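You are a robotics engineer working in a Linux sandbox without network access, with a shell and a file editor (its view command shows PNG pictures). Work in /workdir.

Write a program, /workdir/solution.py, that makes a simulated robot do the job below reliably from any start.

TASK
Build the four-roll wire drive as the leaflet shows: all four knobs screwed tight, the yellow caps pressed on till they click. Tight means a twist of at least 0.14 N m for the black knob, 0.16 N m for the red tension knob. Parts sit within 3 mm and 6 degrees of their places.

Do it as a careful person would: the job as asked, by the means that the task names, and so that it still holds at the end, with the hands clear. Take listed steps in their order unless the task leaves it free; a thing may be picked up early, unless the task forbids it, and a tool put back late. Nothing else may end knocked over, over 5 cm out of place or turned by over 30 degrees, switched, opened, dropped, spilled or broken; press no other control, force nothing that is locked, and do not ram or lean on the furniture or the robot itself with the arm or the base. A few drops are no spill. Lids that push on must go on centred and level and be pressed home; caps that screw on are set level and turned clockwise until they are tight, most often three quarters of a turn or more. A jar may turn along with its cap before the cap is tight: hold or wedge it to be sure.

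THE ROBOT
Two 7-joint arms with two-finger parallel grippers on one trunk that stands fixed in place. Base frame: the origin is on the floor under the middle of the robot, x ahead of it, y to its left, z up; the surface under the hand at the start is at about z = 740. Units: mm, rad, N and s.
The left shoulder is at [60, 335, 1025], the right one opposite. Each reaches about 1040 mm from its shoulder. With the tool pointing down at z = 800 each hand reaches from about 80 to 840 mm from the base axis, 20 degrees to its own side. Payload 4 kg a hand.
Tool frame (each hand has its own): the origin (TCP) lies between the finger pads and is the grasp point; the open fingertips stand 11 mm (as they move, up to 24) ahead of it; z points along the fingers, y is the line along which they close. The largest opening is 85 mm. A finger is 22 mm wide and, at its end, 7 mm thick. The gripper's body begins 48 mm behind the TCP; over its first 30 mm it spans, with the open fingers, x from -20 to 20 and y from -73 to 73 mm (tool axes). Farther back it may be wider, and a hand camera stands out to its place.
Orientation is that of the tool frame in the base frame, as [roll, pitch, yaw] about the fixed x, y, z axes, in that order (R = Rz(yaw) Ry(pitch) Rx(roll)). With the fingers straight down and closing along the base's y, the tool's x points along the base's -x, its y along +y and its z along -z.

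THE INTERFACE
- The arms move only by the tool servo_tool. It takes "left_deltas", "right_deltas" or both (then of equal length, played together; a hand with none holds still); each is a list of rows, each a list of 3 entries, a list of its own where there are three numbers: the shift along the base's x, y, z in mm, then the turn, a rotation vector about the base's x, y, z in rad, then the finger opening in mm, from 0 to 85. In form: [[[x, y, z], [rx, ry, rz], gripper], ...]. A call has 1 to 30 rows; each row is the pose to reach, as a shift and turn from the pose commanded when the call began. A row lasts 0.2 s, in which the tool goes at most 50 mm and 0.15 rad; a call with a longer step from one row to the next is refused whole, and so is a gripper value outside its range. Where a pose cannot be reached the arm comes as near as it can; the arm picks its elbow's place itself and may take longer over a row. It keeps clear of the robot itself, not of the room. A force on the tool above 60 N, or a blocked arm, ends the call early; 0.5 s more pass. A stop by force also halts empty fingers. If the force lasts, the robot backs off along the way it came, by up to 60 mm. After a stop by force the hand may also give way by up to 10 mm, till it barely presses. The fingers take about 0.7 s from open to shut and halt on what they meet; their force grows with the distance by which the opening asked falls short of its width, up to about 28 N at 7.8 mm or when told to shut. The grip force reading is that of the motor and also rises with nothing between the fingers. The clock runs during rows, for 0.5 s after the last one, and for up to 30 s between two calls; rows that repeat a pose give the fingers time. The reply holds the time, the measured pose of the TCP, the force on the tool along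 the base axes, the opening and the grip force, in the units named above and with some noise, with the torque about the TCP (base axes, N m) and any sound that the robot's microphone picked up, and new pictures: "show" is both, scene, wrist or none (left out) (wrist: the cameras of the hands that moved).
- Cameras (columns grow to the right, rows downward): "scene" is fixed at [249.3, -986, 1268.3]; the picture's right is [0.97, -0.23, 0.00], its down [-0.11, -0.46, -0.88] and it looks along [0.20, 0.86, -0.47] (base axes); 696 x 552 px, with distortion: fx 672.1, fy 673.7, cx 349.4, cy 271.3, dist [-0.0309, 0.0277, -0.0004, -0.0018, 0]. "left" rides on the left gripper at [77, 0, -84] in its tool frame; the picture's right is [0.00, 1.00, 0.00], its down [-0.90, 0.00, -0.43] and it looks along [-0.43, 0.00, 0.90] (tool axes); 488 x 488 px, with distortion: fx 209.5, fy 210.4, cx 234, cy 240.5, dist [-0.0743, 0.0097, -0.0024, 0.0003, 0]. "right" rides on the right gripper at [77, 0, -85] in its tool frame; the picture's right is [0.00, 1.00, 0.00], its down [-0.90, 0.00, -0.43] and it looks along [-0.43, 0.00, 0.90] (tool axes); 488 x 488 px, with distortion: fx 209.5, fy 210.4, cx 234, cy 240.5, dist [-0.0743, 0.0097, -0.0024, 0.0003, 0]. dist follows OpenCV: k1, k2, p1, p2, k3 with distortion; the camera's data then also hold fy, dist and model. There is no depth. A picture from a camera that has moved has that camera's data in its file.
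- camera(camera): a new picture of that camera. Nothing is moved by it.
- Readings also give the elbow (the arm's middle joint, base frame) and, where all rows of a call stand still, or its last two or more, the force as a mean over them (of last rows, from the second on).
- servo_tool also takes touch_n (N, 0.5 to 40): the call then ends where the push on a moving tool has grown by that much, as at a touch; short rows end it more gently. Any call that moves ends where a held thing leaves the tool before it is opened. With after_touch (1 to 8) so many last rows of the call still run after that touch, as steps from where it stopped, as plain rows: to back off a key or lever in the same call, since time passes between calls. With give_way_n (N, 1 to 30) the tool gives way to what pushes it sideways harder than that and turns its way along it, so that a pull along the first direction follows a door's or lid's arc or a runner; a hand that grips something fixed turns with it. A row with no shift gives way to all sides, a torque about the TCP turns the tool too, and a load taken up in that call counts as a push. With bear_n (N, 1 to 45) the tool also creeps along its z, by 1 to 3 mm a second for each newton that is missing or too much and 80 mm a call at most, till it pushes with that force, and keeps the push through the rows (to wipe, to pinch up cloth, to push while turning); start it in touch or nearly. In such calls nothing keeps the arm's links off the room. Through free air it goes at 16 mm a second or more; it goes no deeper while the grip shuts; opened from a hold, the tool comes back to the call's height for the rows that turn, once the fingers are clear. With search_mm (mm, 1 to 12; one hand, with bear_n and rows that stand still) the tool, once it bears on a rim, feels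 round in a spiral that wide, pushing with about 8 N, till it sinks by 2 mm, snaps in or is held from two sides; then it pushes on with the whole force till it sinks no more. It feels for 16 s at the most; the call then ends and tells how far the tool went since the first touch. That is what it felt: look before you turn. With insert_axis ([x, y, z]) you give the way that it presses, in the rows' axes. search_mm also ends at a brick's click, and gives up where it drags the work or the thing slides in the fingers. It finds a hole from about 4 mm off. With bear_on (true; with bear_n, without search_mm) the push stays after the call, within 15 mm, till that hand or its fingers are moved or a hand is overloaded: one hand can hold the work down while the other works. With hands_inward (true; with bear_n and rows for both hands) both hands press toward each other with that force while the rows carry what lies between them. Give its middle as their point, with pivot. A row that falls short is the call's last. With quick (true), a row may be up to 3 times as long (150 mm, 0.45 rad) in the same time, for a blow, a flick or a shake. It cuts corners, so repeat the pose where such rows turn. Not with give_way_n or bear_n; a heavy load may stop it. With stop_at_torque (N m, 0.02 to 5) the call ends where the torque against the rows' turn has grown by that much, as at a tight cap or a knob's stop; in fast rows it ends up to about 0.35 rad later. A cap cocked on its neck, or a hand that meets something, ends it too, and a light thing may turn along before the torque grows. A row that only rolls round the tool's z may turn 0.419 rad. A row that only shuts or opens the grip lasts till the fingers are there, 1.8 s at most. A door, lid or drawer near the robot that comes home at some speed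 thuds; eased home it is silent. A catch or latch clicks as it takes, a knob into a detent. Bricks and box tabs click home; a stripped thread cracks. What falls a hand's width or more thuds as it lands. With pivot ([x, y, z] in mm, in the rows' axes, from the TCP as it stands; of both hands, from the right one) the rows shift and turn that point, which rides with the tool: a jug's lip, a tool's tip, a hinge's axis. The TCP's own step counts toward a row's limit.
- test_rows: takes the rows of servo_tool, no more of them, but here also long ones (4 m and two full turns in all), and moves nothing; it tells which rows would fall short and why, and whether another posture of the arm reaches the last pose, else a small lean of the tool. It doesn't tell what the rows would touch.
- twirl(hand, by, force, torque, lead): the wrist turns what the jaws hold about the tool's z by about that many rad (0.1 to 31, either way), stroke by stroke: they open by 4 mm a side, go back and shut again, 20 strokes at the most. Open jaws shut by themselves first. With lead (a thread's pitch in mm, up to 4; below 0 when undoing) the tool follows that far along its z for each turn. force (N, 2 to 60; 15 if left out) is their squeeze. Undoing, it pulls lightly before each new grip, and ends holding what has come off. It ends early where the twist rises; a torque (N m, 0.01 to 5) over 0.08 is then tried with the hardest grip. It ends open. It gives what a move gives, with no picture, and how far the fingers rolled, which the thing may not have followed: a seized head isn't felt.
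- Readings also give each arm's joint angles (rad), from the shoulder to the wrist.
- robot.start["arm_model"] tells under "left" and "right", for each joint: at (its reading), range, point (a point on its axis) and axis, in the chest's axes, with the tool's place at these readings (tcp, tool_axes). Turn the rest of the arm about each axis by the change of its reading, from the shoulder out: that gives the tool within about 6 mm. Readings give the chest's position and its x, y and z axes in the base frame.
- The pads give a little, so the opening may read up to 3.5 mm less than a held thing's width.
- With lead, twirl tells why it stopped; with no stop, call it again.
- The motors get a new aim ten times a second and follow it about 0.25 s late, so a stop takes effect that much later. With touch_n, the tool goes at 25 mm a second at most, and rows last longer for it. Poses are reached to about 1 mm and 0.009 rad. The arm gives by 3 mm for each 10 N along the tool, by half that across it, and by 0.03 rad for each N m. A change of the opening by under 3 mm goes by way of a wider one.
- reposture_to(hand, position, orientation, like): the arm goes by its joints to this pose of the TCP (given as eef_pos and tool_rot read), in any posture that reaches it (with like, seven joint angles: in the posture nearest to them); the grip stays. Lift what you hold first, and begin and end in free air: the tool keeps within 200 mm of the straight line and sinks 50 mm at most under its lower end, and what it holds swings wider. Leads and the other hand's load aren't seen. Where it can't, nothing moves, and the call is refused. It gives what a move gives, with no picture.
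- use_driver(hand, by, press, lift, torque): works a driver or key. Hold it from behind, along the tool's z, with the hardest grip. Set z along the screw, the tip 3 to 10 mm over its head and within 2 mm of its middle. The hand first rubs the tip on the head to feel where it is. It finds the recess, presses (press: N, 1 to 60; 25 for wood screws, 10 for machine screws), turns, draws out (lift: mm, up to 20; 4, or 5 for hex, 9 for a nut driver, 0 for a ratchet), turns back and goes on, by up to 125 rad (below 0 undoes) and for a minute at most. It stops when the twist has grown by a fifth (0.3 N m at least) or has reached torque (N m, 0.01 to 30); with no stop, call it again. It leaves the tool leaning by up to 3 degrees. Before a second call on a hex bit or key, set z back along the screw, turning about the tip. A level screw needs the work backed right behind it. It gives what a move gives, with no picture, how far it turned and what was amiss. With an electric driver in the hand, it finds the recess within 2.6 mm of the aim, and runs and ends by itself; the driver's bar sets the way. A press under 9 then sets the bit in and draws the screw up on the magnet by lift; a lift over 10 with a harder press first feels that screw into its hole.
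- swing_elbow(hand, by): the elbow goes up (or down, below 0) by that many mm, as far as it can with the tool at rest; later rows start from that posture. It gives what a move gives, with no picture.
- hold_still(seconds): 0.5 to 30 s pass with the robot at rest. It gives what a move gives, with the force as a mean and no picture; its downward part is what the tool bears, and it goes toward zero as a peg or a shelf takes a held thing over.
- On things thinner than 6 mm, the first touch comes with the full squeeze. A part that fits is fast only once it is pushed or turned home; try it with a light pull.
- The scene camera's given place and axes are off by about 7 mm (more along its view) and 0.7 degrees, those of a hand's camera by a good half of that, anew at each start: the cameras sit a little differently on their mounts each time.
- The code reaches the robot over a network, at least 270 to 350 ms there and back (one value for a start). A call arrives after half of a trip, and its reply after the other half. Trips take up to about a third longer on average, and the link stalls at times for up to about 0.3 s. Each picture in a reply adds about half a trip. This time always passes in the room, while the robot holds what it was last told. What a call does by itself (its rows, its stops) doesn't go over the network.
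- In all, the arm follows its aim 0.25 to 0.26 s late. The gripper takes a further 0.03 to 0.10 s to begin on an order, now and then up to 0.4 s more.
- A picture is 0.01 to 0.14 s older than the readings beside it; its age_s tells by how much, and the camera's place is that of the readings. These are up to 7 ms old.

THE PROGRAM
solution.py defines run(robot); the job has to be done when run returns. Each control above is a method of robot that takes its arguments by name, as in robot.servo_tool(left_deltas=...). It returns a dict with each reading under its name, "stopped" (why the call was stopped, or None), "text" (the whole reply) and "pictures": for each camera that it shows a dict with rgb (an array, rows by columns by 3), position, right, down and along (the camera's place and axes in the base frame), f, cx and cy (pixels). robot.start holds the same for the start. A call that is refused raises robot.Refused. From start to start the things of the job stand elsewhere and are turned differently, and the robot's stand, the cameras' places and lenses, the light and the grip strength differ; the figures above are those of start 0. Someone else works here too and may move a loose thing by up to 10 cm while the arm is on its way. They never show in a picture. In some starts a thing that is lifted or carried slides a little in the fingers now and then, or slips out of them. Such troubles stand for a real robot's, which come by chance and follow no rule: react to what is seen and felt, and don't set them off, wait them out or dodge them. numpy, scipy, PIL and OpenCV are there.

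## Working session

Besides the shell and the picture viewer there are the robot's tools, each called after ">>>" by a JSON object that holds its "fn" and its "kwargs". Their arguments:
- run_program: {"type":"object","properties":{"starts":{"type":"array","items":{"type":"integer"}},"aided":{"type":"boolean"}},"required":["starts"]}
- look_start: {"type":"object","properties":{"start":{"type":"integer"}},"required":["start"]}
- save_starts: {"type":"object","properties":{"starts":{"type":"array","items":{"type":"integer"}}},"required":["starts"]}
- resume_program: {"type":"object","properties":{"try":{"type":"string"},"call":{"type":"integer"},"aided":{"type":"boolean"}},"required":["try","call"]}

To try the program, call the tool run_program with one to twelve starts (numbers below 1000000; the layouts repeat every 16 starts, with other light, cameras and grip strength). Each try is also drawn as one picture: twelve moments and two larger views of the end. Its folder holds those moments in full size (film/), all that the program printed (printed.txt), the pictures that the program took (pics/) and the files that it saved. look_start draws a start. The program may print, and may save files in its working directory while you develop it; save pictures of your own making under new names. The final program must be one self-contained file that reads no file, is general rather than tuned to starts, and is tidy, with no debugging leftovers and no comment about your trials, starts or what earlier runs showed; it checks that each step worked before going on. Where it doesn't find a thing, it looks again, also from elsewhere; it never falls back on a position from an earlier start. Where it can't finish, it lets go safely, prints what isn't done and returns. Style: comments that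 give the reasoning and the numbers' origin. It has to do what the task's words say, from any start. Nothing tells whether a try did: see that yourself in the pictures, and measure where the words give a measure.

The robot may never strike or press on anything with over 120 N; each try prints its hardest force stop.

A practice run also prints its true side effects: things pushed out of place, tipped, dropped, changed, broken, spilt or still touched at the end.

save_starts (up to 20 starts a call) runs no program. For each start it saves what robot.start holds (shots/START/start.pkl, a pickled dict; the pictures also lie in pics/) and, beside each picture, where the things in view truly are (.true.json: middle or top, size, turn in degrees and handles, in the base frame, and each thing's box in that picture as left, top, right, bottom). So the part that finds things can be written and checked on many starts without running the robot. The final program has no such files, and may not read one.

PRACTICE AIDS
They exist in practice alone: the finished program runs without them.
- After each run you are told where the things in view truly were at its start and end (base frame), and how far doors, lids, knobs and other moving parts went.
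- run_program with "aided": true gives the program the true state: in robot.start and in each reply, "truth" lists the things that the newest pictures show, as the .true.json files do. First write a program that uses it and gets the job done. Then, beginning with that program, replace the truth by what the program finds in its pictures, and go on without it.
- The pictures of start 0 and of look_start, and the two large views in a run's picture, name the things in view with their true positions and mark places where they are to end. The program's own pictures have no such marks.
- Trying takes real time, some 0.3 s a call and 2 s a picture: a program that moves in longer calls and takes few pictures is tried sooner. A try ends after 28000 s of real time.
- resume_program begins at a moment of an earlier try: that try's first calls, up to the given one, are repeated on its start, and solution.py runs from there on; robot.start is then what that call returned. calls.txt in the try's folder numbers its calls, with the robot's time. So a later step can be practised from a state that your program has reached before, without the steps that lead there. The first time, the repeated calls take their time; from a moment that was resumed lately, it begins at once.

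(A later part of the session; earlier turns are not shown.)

```bash
cd /workdir; ls -la dev dev/src; cat dev/build.sh; cat dev/src/00_head.py dev/src/10_geometry.py dev/src/20_shapes.py
```

```text
dev:
total 31072
drwxr-xr-x 3 agent agent     4096 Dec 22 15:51 .
drwxr-xr-x 8 agent agent     4096 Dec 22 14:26 ..
-rw-r--r-- 1 agent agent    70136 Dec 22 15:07 SOL
-rwxr-xr-x 1 agent agent      311 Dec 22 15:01 build.sh
-rw-r--r-- 1 agent agent     2350 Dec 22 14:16 col.py
-rw-r--r-- 1 agent agent     1101 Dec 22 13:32 ex1.py
-rw-r--r-- 1 agent agent     2663 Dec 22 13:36 ex2.py
-rw-r--r-- 1 agent agent     2335 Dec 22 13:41 ex3.py
-rw-r--r-- 1 agent agent     4172 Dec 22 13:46 ex4.py
-rw-r--r-- 1 agent agent     4345 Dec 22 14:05 ex5.py
-rw-r--r-- 1 agent agent     1701 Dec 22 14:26 ex6.py
-rw-r--r-- 1 agent agent     2459 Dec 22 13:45 fit2.py
-rw-r--r-- 1 agent agent     1001 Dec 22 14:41 fit3.py
-rw-r--r-- 1 agent agent     5791 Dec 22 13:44 fitplate.py
-rw-r--r-- 1 agent agent      122 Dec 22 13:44 head.py
-rw-r--r-- 1 agent agent     2804 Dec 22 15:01 hook.py
-rwxr-xr-x 1 agent agent      298 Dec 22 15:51 lg.sh
-rw-r--r-- 1 agent agent     2373 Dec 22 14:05 lib0.py
-rw-r--r-- 1 agent agent      476 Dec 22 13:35 mont.py
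-rw-r--r-- 1 agent agent 31507916 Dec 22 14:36 mos.pkl
-rw-r--r-- 1 agent agent     1510 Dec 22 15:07 o1.txt
-rw-r--r-- 1 agent agent     1333 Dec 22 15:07 o2.txt
-rw-r--r-- 1 agent agent     1646 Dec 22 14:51 off.py
-rw-r--r-- 1 agent agent    34962 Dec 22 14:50 parts.pkl
-rw-r--r-- 1 agent agent    17870 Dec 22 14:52 parts0.pkl
-rw-r--r-- 1 agent agent    17870 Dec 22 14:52 parts6.pkl
-rw-r--r-- 1 agent agent     1035 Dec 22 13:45 plate0.pkl
-rw-r--r-- 1 agent agent     1035 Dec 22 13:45 plate1.pkl
drwxr-xr-x 2 agent agent     4096 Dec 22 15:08 src
-rw-r--r-- 1 agent agent      620 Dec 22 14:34 t_cal.py
-rw-r--r-- 1 agent agent     2129 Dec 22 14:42 t_col.py
-rw-r--r-- 1 agent agent     1754 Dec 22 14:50 t_col2.py
-rw-r--r-- 1 agent agent     2497 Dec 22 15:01 t_det.py
-rw-r--r-- 1 agent agent      819 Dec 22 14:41 t_leaf.py
-rw-r--r-- 1 agent agent     1220 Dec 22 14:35 t_mos.py
-rw-r--r-- 1 agent agent     1606 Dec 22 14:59 t_plan.py
-rw-r--r-- 1 agent agent      674 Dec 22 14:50 t_px.py
-rw-r--r-- 1 agent agent      788 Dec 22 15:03 t_r.py
-rw-r--r-- 1 agent agent      967 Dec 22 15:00 t_v.py
-rw-r--r-- 1 agent agent      998 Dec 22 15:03 t_x.py

dev/src:
total 96
drwxr-xr-x 2 agent agent  4096 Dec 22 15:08 .
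drwxr-xr-x 3 agent agent  4096 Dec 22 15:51 ..
-rw-r--r-- 1 agent agent   650 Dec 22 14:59 00_head.py
-rw-r--r-- 1 agent agent  4789 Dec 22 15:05 10_geometry.py
-rw-r--r-- 1 agent agent  5773 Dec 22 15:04 20_shapes.py
-rw-r--r-- 1 agent agent  1636 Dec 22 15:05 30_gripper.py
-rw-r--r-- 1 agent agent 13567 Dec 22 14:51 40_vision.py
-rw-r--r-- 1 agent agent  6827 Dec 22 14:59 50_hand.py
-rw-r--r-- 1 agent agent 13593 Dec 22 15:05 60_bench.py
-rw-r--r-- 1 agent agent 11359 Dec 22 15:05 70_plan.py
-rw-r--r-- 1 agent agent 11944 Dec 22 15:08 80_job.py
#!/bin/bash
# usage: build.sh [extra files...]  -> solution.py with the harness;  build.sh final -> clean
cd /workdir/dev
if [ "$1" = final ]; then cat src/*.py | grep -v '# DEV$' > ../solution.py; else cat src/*.py "$@" hook.py > ../solution.py; fi
python3 -m py_compile ../solution.py && wc -l ../solution.py
"""Builds the four-roll wire drive in the order of its leaflet.

The base plate is both the work and the target on which the hand cameras are
calibrated. Each loose part is found by colour, measured by fitting its shape
to the pictures, looked at again just before it is gripped, checked in the
fingers, set in its place and checked there.
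"""
import itertools
from dataclasses import dataclass, field, replace
from functools import cached_property, lru_cache

import cv2
import numpy as np
from scipy import ndimage
from scipy.spatial.transform import Rotation


class Setback(Exception):
    """A step did not work out; it may be tried again."""


# ---------------------------------------------------------------- geometry
# A pose is a 4 x 4 matrix. Lengths are in mm, angles in rad.

EX, EY, EZ = np.eye(3)


def first(entry):
    return entry[0]


def norm(v):
    return float(np.linalg.norm(v))


def unit(v):
    v = np.asarray(v, float)
    return v / np.maximum(np.linalg.norm(v, axis=-1, keepdims=True), 1e-9)


def wrap(angle, period=2 * np.pi):
    return (angle + period / 2) % period - period / 2


def turn(rotvec):
    return cv2.Rodrigues(np.array(rotvec, float))[0]


def rotvec_of(rot):
    return Rotation.from_matrix(rot).as_rotvec()


def angle_between(a, b):
    return float(np.arccos(np.clip(unit(a) @ unit(b), -1, 1)))


def swing(a, b):
    """The shortest turn that takes direction a to direction b."""
    axis = np.cross(a, b)
    if norm(axis) < 1e-9:
        axis = np.cross(a, EX if abs(unit(a)[0]) < 0.9 else EY)
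    return turn(unit(axis) * angle_between(a, b))


def pose_of(place=(0, 0, 0), rot=np.eye(3)):
    pose = np.eye(4)
    pose[:3, :3], pose[:3, 3] = rot, place
    return pose


def inverse(pose):
    return pose_of(-pose[:3, :3].T @ pose[:3, 3], pose[:3, :3].T)


def apply(pose, points):
    return np.asarray(points, float) @ pose[:3, :3].T + pose[:3, 3]


def moved(pose, shift=(0, 0, 0), rot=np.eye(3)):
    """The pose shifted, and turned about its own origin, in base axes."""
    return pose_of(pose[:3, 3] + shift, rot @ pose[:3, :3])


def turned_about(pose, point, rot):
    return pose_of(point, rot) @ moved(pose, -point)


def at_height(pose, z):
    return moved(pose, EZ * (z - pose[2, 3]))


def tilt_of(pose):
    return angle_between(pose[:3, 2], EZ)


def yaw_of(pose):
    return np.arctan2(pose[1, 0], pose[0, 0])


def apart(a, b):
    """How far two poses differ: in place (mm) and in turn (rad)."""
    return np.array([norm((a - b)[:3, 3]), norm(rotvec_of(a[:3, :3] @ b[:3, :3].T))])


class Solid:
    """A convex body: an outline, scaled to a list of (z, scale) levels."""

    def __init__(self, outline, levels, colour, at=(0, 0), spacing=2.0):
        self.colour = colour
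        n, m = len(outline), len(levels)
        grid = np.array([np.c_[outline * s + at, np.full(n, z)] for z, s in levels])
        self.corners = grid.reshape(-1, 3)
        along = np.roll(grid, -1, 1) - grid
        sides = unit(np.cross(along[:-1], grid[1:] - grid[:-1])).reshape(-1, 3)
        self.normals = np.vstack([sides, -EZ, EZ])
        anchors = np.vstack([grid[:-1].reshape(-1, 3), grid[0, 0], grid[-1, 0]])
        self.offsets = np.sum(self.normals * anchors, 1)
        edges = []
        for j, k in itertools.product(range(m), range(n)):
            below = (j - 1) * n + k if j else len(sides)
            above = j * n + k if j < m - 1 else len(sides) + 1
            edges.append((grid[j, k], along[j, k], below, above))
            if j < m - 1:
                edges.append((grid[j, k], grid[j + 1, k] - grid[j, k], above, j * n + (k - 1) % n))
        points, tangents, faces = [], [], []
        for start, span, a, b in edges:
            count = int(norm(span) / spacing + 0.63) or 1
            points += [start + span * (i + 0.5) / count for i in range(count)]
            tangents += [unit(span)] * count
            faces += [(a, b)] * count
        self.points, self.tangents, self.faces = map(np.array, (points, tangents, faces))
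        pairs = self.normals[self.faces]
        self.outward = unit(pairs.sum(1))
        self.sharp = np.sum(pairs[:, 0] * pairs[:, 1], 1) < 0.3
        self.middle = self.corners.mean(0)
        self.radius = np.linalg.norm(self.corners - self.middle, axis=1).max()

    def entry(self, eye, points):
        """Where the rays from eye enter the body (1 is at the point), else inf."""
        rays = points - eye
        result = np.full(len(rays), np.inf)
        near = np.linalg.norm(np.cross(unit(rays), self.middle - eye), axis=1) < self.radius
        slope = rays[near] @ self.normals.T
        slope[np.abs(slope) < 1e-9] = 1e-9
        t = (self.offsets - self.normals @ eye) / slope
        enters = np.where(slope < 0, t, 0).max(1)
        leaves = np.where(slope > 0, t, np.inf).min(1)
        result[near] = np.where(enters < leaves, enters, np.inf)
        return result


def circle(n=24):
    angles = np.arange(n) * 2 * np.pi / n
    return np.c_[np.cos(angles), np.sin(angles)]


def rectangle(length, width):
    return np.array([[1, 1], [-1, 1], [-1, -1], [1, -1]]) * [length / 2, width / 2]


def lathe(levels, colour, at=(0, 0), n=24):
    """A turned body from (z, radius) levels."""
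    return Solid(circle(n), levels, colour, at)


def block(length, width, low, high, colour, at=(0, 0), spacing=2.0):
    return Solid(rectangle(length, width), [(low, 1), (high, 1)], colour, at, spacing)


# ------------------------------------------------------------------ the kit
# Sizes were measured by fitting these shapes to close pictures. The plate's
# frame lies in the middle of its top face, x toward the pressure arms.

BENCH_Z = 740       # from the task; only a first guess, the pictures refine it
BENCH_DROP = 60     # the bench lies this far below the plate's top,
BOARD_DROP = 50     # and the wooden board under the plate this far
PLATE_SIZE = (120, 250)

SHAFTS = [(-10.35, 45), (-10.35, -45)]
PINION_PIN = (-24, 0)
END_SOCKETS = [(10.1, 82), (10.1, -82)]
MID_SOCKET = (10.1, 0)
PIVOTS = [(30.5, 13), (30.5, -13)]
AXLES = [(30.5, 45), (30.5, -45)]
STUDS = [(30.5, 104), (30.5, -104)]
BOLTS = list(itertools.product((52.5, -50), (110.4, -110.4)))

PLATE = [
    block(119.2, 248.9, -8, 0, "blue", spacing=4.1),    # inside its rounded edge
    block(19.5, 30.4, 0, 6.6, "steel", MID_SOCKET),
    lathe([(0, 4), (13.7, 4), (16.7, 2.2)], "steel", PINION_PIN),
    *(block(19.5, 21.6, 0, 6.6, "steel", at) for at in END_SOCKETS),
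    *(lathe([(0, 5), (23.2, 5), (24.2, 4)], "steel", at) for at in SHAFTS),
    *(lathe([(24.2, 3), (32.1, 3), (33.6, 1.8)], "steel", at) for at in SHAFTS),
    *(lathe([(0, 4), (15.6, 4), (18.6, 2.2)], "steel", at) for at in PIVOTS),
    *(lathe([(0, 4), (11.1, 4), (12.1, 3.2)], "steel", at) for at in STUDS),
    *(lathe([(12.1, 3), (22, 3), (23.5, 1.8)], "steel", at) for at in STUDS),
    *(lathe([(0, 4), (3, 4)], "steel", at, 12) for at in BOLTS),
]


def hole(radius, z, at=(0, 0)):
    """The mouth of a hole, as a thin patch on a face."""
    return lathe([(z - 0.1, radius), (z + 0.1, radius)], "hole", at, 16)


def disc(radius, bore, colour):
    return [lathe([(0, radius), (12, radius)], colour, n=48), hole(bore, 12)]


def seats(places, z, yaw=0.0):
    return [pose_of((x, y, z), turn(EZ * np.copysign(yaw, y))) for x, y in places]


QUARTER = np.pi / 2
ACROSS, ALONG = (QUARTER, -QUARTER), (0.0, np.pi)   # headings at which the pads close along x, y


@dataclass(eq=False)
class Handle:
    """Where a part may be gripped."""
    width: float        # between the pads
    band: tuple         # from the fingertips up to its top: the heights that the pads touch
    headings: tuple = ()    # of the hand, in the part's frame; any will do if it is round
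    at: tuple = (0, 0)
    floor: float = 0    # what the fingers must stay above


@dataclass(eq=False)
class Kind:
    """A kind of part. Its frame lies in the middle of its foot."""
    name: str
    solids: list
    handles: list
    seats: list         # where parts of this kind end, in the plate's frame
    entry: float        # how far over its seat it first meets its pin or socket
    headings: tuple     # of the hand over the seat, at which the fingers miss the neighbours
    drop: float = 0     # how far it slides home by itself, since a neighbour stops the fingers
    period: float = 0   # the turn about z after which it is as before; 0 if it is round
    two_sided: bool = False     # either end may be up
    clicks: bool = False
    twist: float = 0.0          # N m, from the task

    @cached_property
    def points(self):
        """Points along all its edges."""
        return np.vstack([np.vstack([solid.corners, solid.points])
                          for solid in self.solids if solid.colour != "hole"])

    @cached_property
    def middle(self):
        return EZ * self.points[:, 2].max() / 2


# In the order of the leaflet's steps 2 to 9.
KINDS = [
    Kind("white gear", disc(26.2, 5.3, "white"), [Handle(50.3, (3, 12))],
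         seats(SHAFTS, 0), 33.6, ACROSS, two_sided=True),
    Kind("brass pinion", disc(21, 4.3, "brass"), [Handle(41, (3, 12))],
         seats([PINION_PIN], 0), 16.7, ACROSS, drop=5, two_sided=True),
    Kind("brass wire guide", [block(15, 13, 0, 36, "brass")],
         [Handle(13.3, (18, 36), ALONG), Handle(15.3, (18, 36), ACROSS)],
         seats(END_SOCKETS, 0, QUARTER), 6.6, ACROSS + ALONG, period=np.pi, two_sided=True),
    Kind("white wire guide", [block(24, 13, 0, 36, "white")],
         [Handle(13.3, (21, 36), ALONG), Handle(24.3, (21, 36), ACROSS)],
         seats([MID_SOCKET], 0, QUARTER), 6.6, ACROSS + ALONG, period=np.pi, two_sided=True),
    Kind("pressure arm",
         [block(112, 19, 0, 12, "steel"), lathe([(12, 4), (31, 4), (34, 2.2)], "pin", (-13.5, 0)),
          hole(4.3, 12, (45.5, 0)), hole(4.3, 12, (-45.5, 0))],
         [Handle(19, (3, 12), ALONG), Handle(8, (15, 31), at=(-13.5, 0), floor=12)],
         seats([(30.5, 58.5), (30.5, -58.5)], 0, QUARTER), 23.5, ACROSS, drop=10, period=2 * np.pi),
    Kind("grooved drive roll", disc(20, 5.3, "steel"), [Handle(40, (3, 12))],
         seats(SHAFTS, 12), 21.6, ACROSS, two_sided=True),
    Kind("black pressure roll", disc(19.8, 4.3, "black"), [Handle(39.3, (3, 12))],
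         seats(AXLES, 12), 22, ALONG, drop=5, two_sided=True),
    Kind("yellow axle cap", [lathe([(0, 8), (16, 8)], "yellow"), hole(4, 0)], [Handle(16, (6, 16))],
         seats(AXLES, 24), 10, ACROSS + ALONG, clicks=True),
    Kind("black knob",
         [lathe([(7.2, 12), (10.5, 14.4), (21.5, 14.4), (24, 12.6)], "black", n=6),
          lathe([(0, 7.4), (7.2, 7.4)], "brass"), hole(3.3, 0)], [Handle(26.7, (10, 24))],
         seats(SHAFTS, 24), 9.6, (), twist=0.14),
    Kind("red tension knob",
         [lathe([(28, 10.7), (29, 11.7), (45, 11.7), (46, 10.7)], "red"),
          lathe([(0, 8), (28, 8)], "red")], [Handle(22.8, (30, 46))],
         seats(STUDS, 12), 11.5, (), twist=0.16),
]


@dataclass(eq=False)
class Part:
    kind: Kind
    pose: np.ndarray
    views: list = field(default_factory=list)   # those that show it where it lies now

    @property
    def middle(self):
        return apply(self.pose, self.kind.middle)
```

```bash
cd /workdir; cat dev/src/30_gripper.py dev/src/40_vision.py
```

```text
# -------------------------------------------------------------- the gripper
# Its shape in the tool frame, after the task's figures and the pictures.

WIDE_OPEN, PAD_WIDTH = 85, 22
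CAMERA = pose_of((76.85, 0, -84.35), turn(-0.4436 * EY) @ turn(np.pi / 2 * EZ))


def fingertip(gap):
    """How far the fingertips stand ahead of the TCP: they ride on 57.5 mm links."""
    return np.sqrt(57.5 ** 2 - (gap / 2 - 5.5) ** 2) - 33


def lattice(xs, ys, zs):
    return np.array(list(itertools.product(xs, ys, zs)), float)


@lru_cache(maxsize=None)
def finger_pieces(gap):
    """Points on the convex pieces of both fingers and of the palm."""
    pad = lattice(np.linspace(-11, 11, 7), (0, 4, 8), (0, 5, 10, 19, 28, 37))
    knuckle = [(x, y, z) for x in (-14, 0, 14)
               for y, z in ((6, 22), (12, 22), (17, 29), (22, 36), (31, 48), (31, 60), (6, 48))]
    links = [(x, y, z) for x in (-20, 0, 20)
             for y, z in ((1, 40), (13, 39), (24, 60), (24, 75), (-1, 48))]
    pieces = [(np.array(piece) * (1, 1, -1) + (0, gap / 2, fingertip(gap))) * (1, side, 1)
              for piece in (pad, knuckle, links) for side in (1, -1)]
    return pieces + [lattice((-30, 0, 30), (-40, -20, 0, 20, 40), (-48, -75))]


@lru_cache(maxsize=None)
def hand_points(gap):
    """Points all over the hand, with its camera and the wrist, to test for room."""
    wrist = [np.c_[46 * circle(12), np.full(12, z)] for z in (-90, -140, -200, -260, -320)]
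    camera = lattice((60, 85, 112), (-26, 0, 26), (-68, -115))
    bulge = lattice((80,), (-45, 0, 45), (-130, -170))
    return np.vstack([*finger_pieces(gap), *wrist, camera, bulge])


# ------------------------------------------------------------------- vision

WOOD = np.array([185, 157, 111.0])      # each camera is balanced to see the board so

# Mean and spread of redness, yellowness and brightness, as measured in balanced pictures.
PALETTE = {
    "wood": ((0.16, 0.24, 5.05), (0.04, 0.028, 0.25)),
    "dim wood": ((0.2, 0.2, 4.45), (0.03, 0.035, 0.2)),
    "green": ((-0.14, 0.24, 4.75), (0.045, 0.035, 0.3)),
    "dim green": ((-0.08, 0.16, 4.2), (0.04, 0.04, 0.22)),
    "rim": ((0.01, 0.24, 4.8), (0.05, 0.025, 0.3)),     # wood and green, blurred together
    "blue": ((-0.22, 0.0, 4.6), (0.05, 0.03, 0.35)),
    "brass": ((0.22, 0.58, 4.9), (0.1, 0.08, 0.35)),
    "dim brass": ((0.34, 0.43, 4.2), (0.05, 0.09, 0.22)),
    "yellow": ((0.16, 0.9, 5.1), (0.08, 0.12, 0.35)),
    "red": ((0.92, -0.35, 4.25), (0.13, 0.1, 0.35)),
    "white": ((0.02, 0.06, 5.35), (0.03, 0.025, 0.15)),
    "dim white": ((0.07, 0.12, 4.8), (0.04, 0.03, 0.28)),
    "steel": ((0.02, 0.02, 5.1), (0.04, 0.03, 0.22)),
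    "grey": ((0.05, 0.01, 4.6), (0.045, 0.035, 0.15)),
    "black": ((0.07, -0.01, 4.1), (0.05, 0.045, 0.22)),
}

# The colours that each surface may take on: metal mirrors its surroundings, black has a sheen.
LOOKS = {
    "wood": {"wood": 1, "dim wood": 1, "rim": 0.5},
    "bench": {"wood": 1, "dim wood": 1, "green": 1, "dim green": 1, "rim": 1},
    "blue": {"blue": 1},
    "brass": {"brass": 1, "dim brass": 1, "yellow": 0.7},
    "yellow": {"yellow": 1, "brass": 0.7, "dim brass": 0.5},
    "red": {"red": 1},
    "white": {"white": 1, "dim white": 1, "steel": 0.9, "grey": 0.5, "black": 0.2},
    "steel": {"white": 0.9, "dim white": 0.8, "steel": 1, "grey": 1, "black": 0.5},
    "pin": {"white": 0.6, "dim white": 1, "steel": 1, "grey": 1, "black": 1},
    "black": {"black": 1, "grey": 0.8, "steel": 0.3, "dim white": 0.2},
    "hole": dict.fromkeys(PALETTE, 0.7),
}
SURFACES = list(LOOKS)


def sample(image, pixels, how=cv2.INTER_LINEAR):
    grid = np.float32(pixels).reshape(-1, pixels.shape[-2], 2)
    return cv2.remap(image, grid, None, how).reshape(pixels.shape[:-1] + image.shape[2:])


class View:
    """One picture of a hand's camera."""

    def __init__(self, picture, hand):
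        self.picture, self.hand, self.gap = picture, hand, round(hand.gap)
        axes = np.column_stack([picture[name] for name in ("right", "down", "along")])
        self.given = pose_of(picture["position"], turn(rotvec_of(axes)))
        self.tool = self.given @ inverse(CAMERA)
        self.focal = np.array([picture["f"], picture["fy"]])
        self.centre = np.array([picture["cx"], picture["cy"]])

    @property
    def pose(self):
        return self.given @ self.hand.mount

    @property
    def eye(self):
        return self.pose[:3, 3]

    def project(self, points):
        """Pixels of base-frame points, by OpenCV's lens model."""
        local = (points - self.eye) @ self.pose[:3, :3]
        x, y = np.clip(local[..., :2] / np.maximum(local[..., 2:], 1), -3, 3).T
        k1, k2, p1, p2, k3 = self.picture["dist"]
        r = x * x + y * y
        radial = 1 + r * (k1 + r * (k2 + r * k3))
        bent = [x * radial + 2 * p1 * x * y + p2 * (r + 2 * x * x),
                y * radial + 2 * p2 * x * y + p1 * (r + 2 * y * y)]
        return np.array(bent).T * self.focal + self.centre

    def on_level(self, pixels, z):
        """Where the rays through these pixels meet the level z."""
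        bent = ((pixels - self.centre) / self.focal).reshape(-1, 1, 2)
        flat = cv2.undistortPoints(bent, np.eye(3), np.array(self.picture["dist"]))[:, 0]
        rays = np.c_[flat, np.ones(len(flat))] @ self.pose[:3, :3].T
        return self.eye + rays * (z - self.eye[2]) / np.minimum(rays[:, 2:], -0.01)

    def fill(self, canvas, points, value, origin=(0, 0)):
        """Paints the convex hull of the points, placed to a sixteenth of a pixel."""
        pixels = np.round((self.project(points) - origin) * 16).astype(np.int32)
        cv2.fillConvexPoly(canvas, cv2.convexHull(pixels), value, cv2.LINE_8, 4)

    @cached_property
    def clear(self):
        """1 where the hand's own fingers do not hide the room."""
        mask = np.ones(self.picture["rgb"].shape[:2], np.uint8)
        for piece in finger_pieces(self.gap):
            self.fill(mask, apply(self.tool, piece), 0)
        return cv2.erode(mask, np.ones((5, 5)), borderValue=0, borderType=cv2.BORDER_CONSTANT)

    def sees(self, pixels):
        return sample(self.clear, pixels, cv2.INTER_NEAREST) > 0

    @cached_property
    def layers(self):
        """For each surface, how much each pixel looks like it (0 to 255)."""
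        r, g, b = cv2.split(np.log(np.float32(self.picture["rgb"] * self.hand.gain) + 10))
        traits = r - g, g - b - (r - g) / 2, g
        likely = np.array([sum(((trait - m) / s) ** 2 for trait, m, s in zip(traits, *colour))
                           for colour in PALETTE.values()])
        likely = (1 + likely / 4) ** -4     # heavy tails, for the blends along edges
        looks = np.float32([[look.get(colour, 0) for colour in PALETTE] for look in LOOKS.values()])
        return np.uint8(np.tensordot(looks, likely / likely.sum(0), 1) * 255)

    def likeness(self, surfaces, pixels):
        """How much the pixels look like the surfaces with these indices (0 to 1)."""
        _, rows, columns = self.layers.shape
        stacked = pixels + np.multiply.outer(surfaces, (0, rows))
        return sample(self.layers.reshape(-1, columns), stacked) / 255


class Edges:
    """Points on the outlines and creases of a shape, as far as a view shows them.

    Screens are (solid, pose) pairs that may stand in the way.
    """

    def __init__(self, solids, pose, view, screens=()):
        eye = apply(inverse(pose), view.eye)
        found = []
        for solid in solids:
            facing = (solid.normals @ eye > solid.offsets)[solid.faces]
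            outline = facing[:, 0] != facing[:, 1]
            keep = np.flatnonzero(outline | facing.all(1) & solid.sharp)
            for other in solids:
                if other is not solid:      # an edge vanishes even in front of its own colour
                    t = other.entry(eye, solid.points[keep])
                    keep = keep[np.isinf(t) if other.colour == solid.colour else t > 0.995]
            found.append((solid.points[keep], solid.tangents[keep], solid.outward[keep],
                          np.full(len(keep), SURFACES.index(solid.colour)), outline[keep]))
        points, tangents, outward, surfaces, outline = map(np.concatenate, zip(*found))
        world = apply(pose, [points, points + 0.1 * tangents, points + 0.1 * outward])
        pixels, ahead, beside = view.project(world)
        normals = unit(ahead - pixels)[:, ::-1] * (1, -1)
        normals *= np.sign(np.sum(normals * (beside - pixels), 1, keepdims=True))
        keep = view.sees(pixels)
        for solid, place in screens:
            back = inverse(place)
            keep &= solid.entry(apply(back, view.eye), apply(back, world[0])) > 0.99
        self.view, self.count = view, keep.sum()
        self.points, self.pixels, self.normals, self.surfaces, self.outline = (
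            array[keep] for array in (world[0], pixels, normals, surfaces, outline))

    def pulls(self):
        """By how many pixels each edge moves outward for a mm along each base axis."""
        nudged = self.view.project(self.points + 0.1 * np.eye(3)[:, None])
        return np.sum((nudged - self.pixels) * self.normals, 2).T / 0.1

    def contrasts(self, shifts):
        """For each shift of the shape, how much its colour falls off across its outline."""
        middle = self.points.mean(0)
        pixels = self.pixels + (self.view.project(middle + shifts) - self.view.project(middle))[:, None]
        inner, outer = (self.view.likeness(self.surfaces, pixels + way * self.normals)
                        for way in (-2, 2))
        return (inner - 0.7 * outer) @ self.outline

    def offsets(self, reach):
        """How far along each normal the picture's edge lies (pixels), and how sure it is."""
        steps = np.arange(-reach - 2, reach + 2.01, 0.5)
        pixels = self.pixels + self.normals * steps[:, None, None]
        rgb = sample(self.view.picture["rgb"], pixels, cv2.INTER_CUBIC) * self.view.hand.gain
        slope = rgb[2:] - rgb[:-2]
        # A change of hue counts for more than one of brightness, which shadows also make.
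        strength = np.linalg.norm(slope - 0.6 * slope.mean(2, keepdims=True), axis=2)
        before, here, after = strength[1:-3], strength[2:-2], strength[3:-1]
        own = self.view.likeness(self.surfaces, pixels)
        suits = (0.25 + own[:-6]) * (1.25 - own[6:] * self.outline)
        near = np.exp(-0.5 * (steps[3:-3, None] / reach) ** 2)
        best = np.argmax(here * suits * near * (here >= np.maximum(before, after)), 0)
        before, here, after, level = (array[best, np.arange(self.count)]
                                      for array in (before, here, after, rgb[3:-3, :, 1]))
        peak = np.clip((before - after) / np.minimum(before - 2 * here + after, -1e-6), -1, 1)
        return steps[3:-3][best] + peak / 4, np.minimum(here / (4 + 0.08 * level), 1)


def shown_edges(solids, pose, views, screens):
    return [edges for edges in (Edges(solids, pose, view, screens) for view in views) if edges.count]


def slide(solids, pose, views, shifts, screens=()):
    """The pose, moved by that one of the shifts which suits the colours best."""
    total = sum(edges.contrasts(shifts) for edges in shown_edges(solids, pose, views, screens))
    return moved(pose, shifts[np.argmax(total - 0.01 * np.linalg.norm(shifts, axis=1))])


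def fit(solids, pose, views, spread, reaches, axes=np.eye(3), screens=(), hands=()):
    """The pose, near the given one, whose edges match the views best.

    Spread is how far the pose may be off: three shifts and three turns, along
    the given axes. Each reach (pixels) is one round of searching for edges.
    The camera mounts of the listed hands are fitted along with the pose.
    """
    spread = np.r_[spread, [4, 4, 4, 0.01, 0.01, 0.01] * len(hands)]    # the task's figures
    stiffness = 1 / np.maximum(spread, 1e-5) ** 2
    total = np.zeros(len(spread))
    for reach in reaches:
        middle = apply(pose, solids[0].middle)
        found = []
        for edges in shown_edges(solids, pose, views, screens):
            pulls, view = edges.pulls(), edges.view
            columns = [pulls @ axes, np.cross(edges.points - middle, pulls) @ axes]
            for hand in hands:
                seen = -view.pose[:3, :3] * (hand is view.hand)
                columns += [pulls @ seen, np.cross(edges.points - view.eye, pulls) @ seen]
            found.append((np.hstack(columns), *edges.offsets(reach)))
        if not found:
            break
        slopes, offsets, sure = map(np.concatenate, zip(*found))
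        step = np.zeros(len(spread))
        for scale in reach * np.array([1, 0.5, 0.3, 0.2, 0.2, 0.2]):    # outliers fade out
            weighted = slopes.T * sure / (1 + ((offsets - slopes @ step) / scale) ** 2)
            step = np.linalg.solve(weighted @ slopes + np.diag(stiffness),
                                   weighted @ offsets - stiffness * total)
        total += step
        pose = pose_of(middle + axes @ step[:3], turn(axes @ step[3:6])) @ moved(pose, -middle)
        for hand, change in zip(hands, step[6:].reshape(-1, 6)):
            hand.mount = hand.mount @ pose_of(change[:3], turn(change[3:]))
    return pose


@dataclass(order=True)
class Match:
    """How well a shape at a pose accounts for some views."""
    merit: float    # ranks rivals: the area (mm^2) explained, with a bonus for each edge found
    colour: float   # the share of its area that has its colour
    edges: float    # the share of its edges that the views show
    pose: np.ndarray = field(compare=False)
    kind: Kind = field(compare=False)

    @property
    def good(self):
        return self.colour > 0.55 and self.edges > 0.35


def judge(kind, pose, views, screens=(), backdrop=None):
    """The Match of a part. Backdrop tells which pixels would show something else without it."""
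    solids = kind.solids
    merit, colours, hits = 0, [[0]], [[0]]
    for edges in shown_edges(solids, pose, views, screens):
        view = edges.view
        offsets, sure = edges.offsets(2)
        hits.append(sure * np.exp(-(offsets / 0.9) ** 2))
        corners = view.project(apply(pose, np.vstack([solid.corners for solid in solids])))
        low, high = np.clip([corners.min(0) - 1, corners.max(0) + 2], 0, len(view.clear)).astype(int)
        labels = np.zeros((high - low)[::-1], np.uint8)
        for solid in sorted(solids, key=lambda solid: -norm(apply(pose, solid.middle) - view.eye)):
            if solid.colour != "hole":
                view.fill(labels, apply(pose, solid.corners), SURFACES.index(solid.colour) + 1, low)
        labels *= view.clear[low[1]:high[1], low[0]:high[0]]
        pixels = np.argwhere(labels)[:, ::-1] + low
        own = view.layers[labels[labels > 0] - 1, pixels[:, 1], pixels[:, 0]] / 255
        colours.append(own)
        telling = backdrop(view, pixels) if backdrop and len(pixels) else True
        area = (norm(pose[:3, 3] - view.eye) / view.focal[0]) ** 2
        merit += area * np.sum(own - np.where(telling, 0.4, 0.75)) + 4 * np.sum(hits[-1] - 0.3)
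    return Match(merit / max(len(views), 1), np.concatenate(colours).mean(),
                 np.concatenate(hits).mean(), pose, kind)
```

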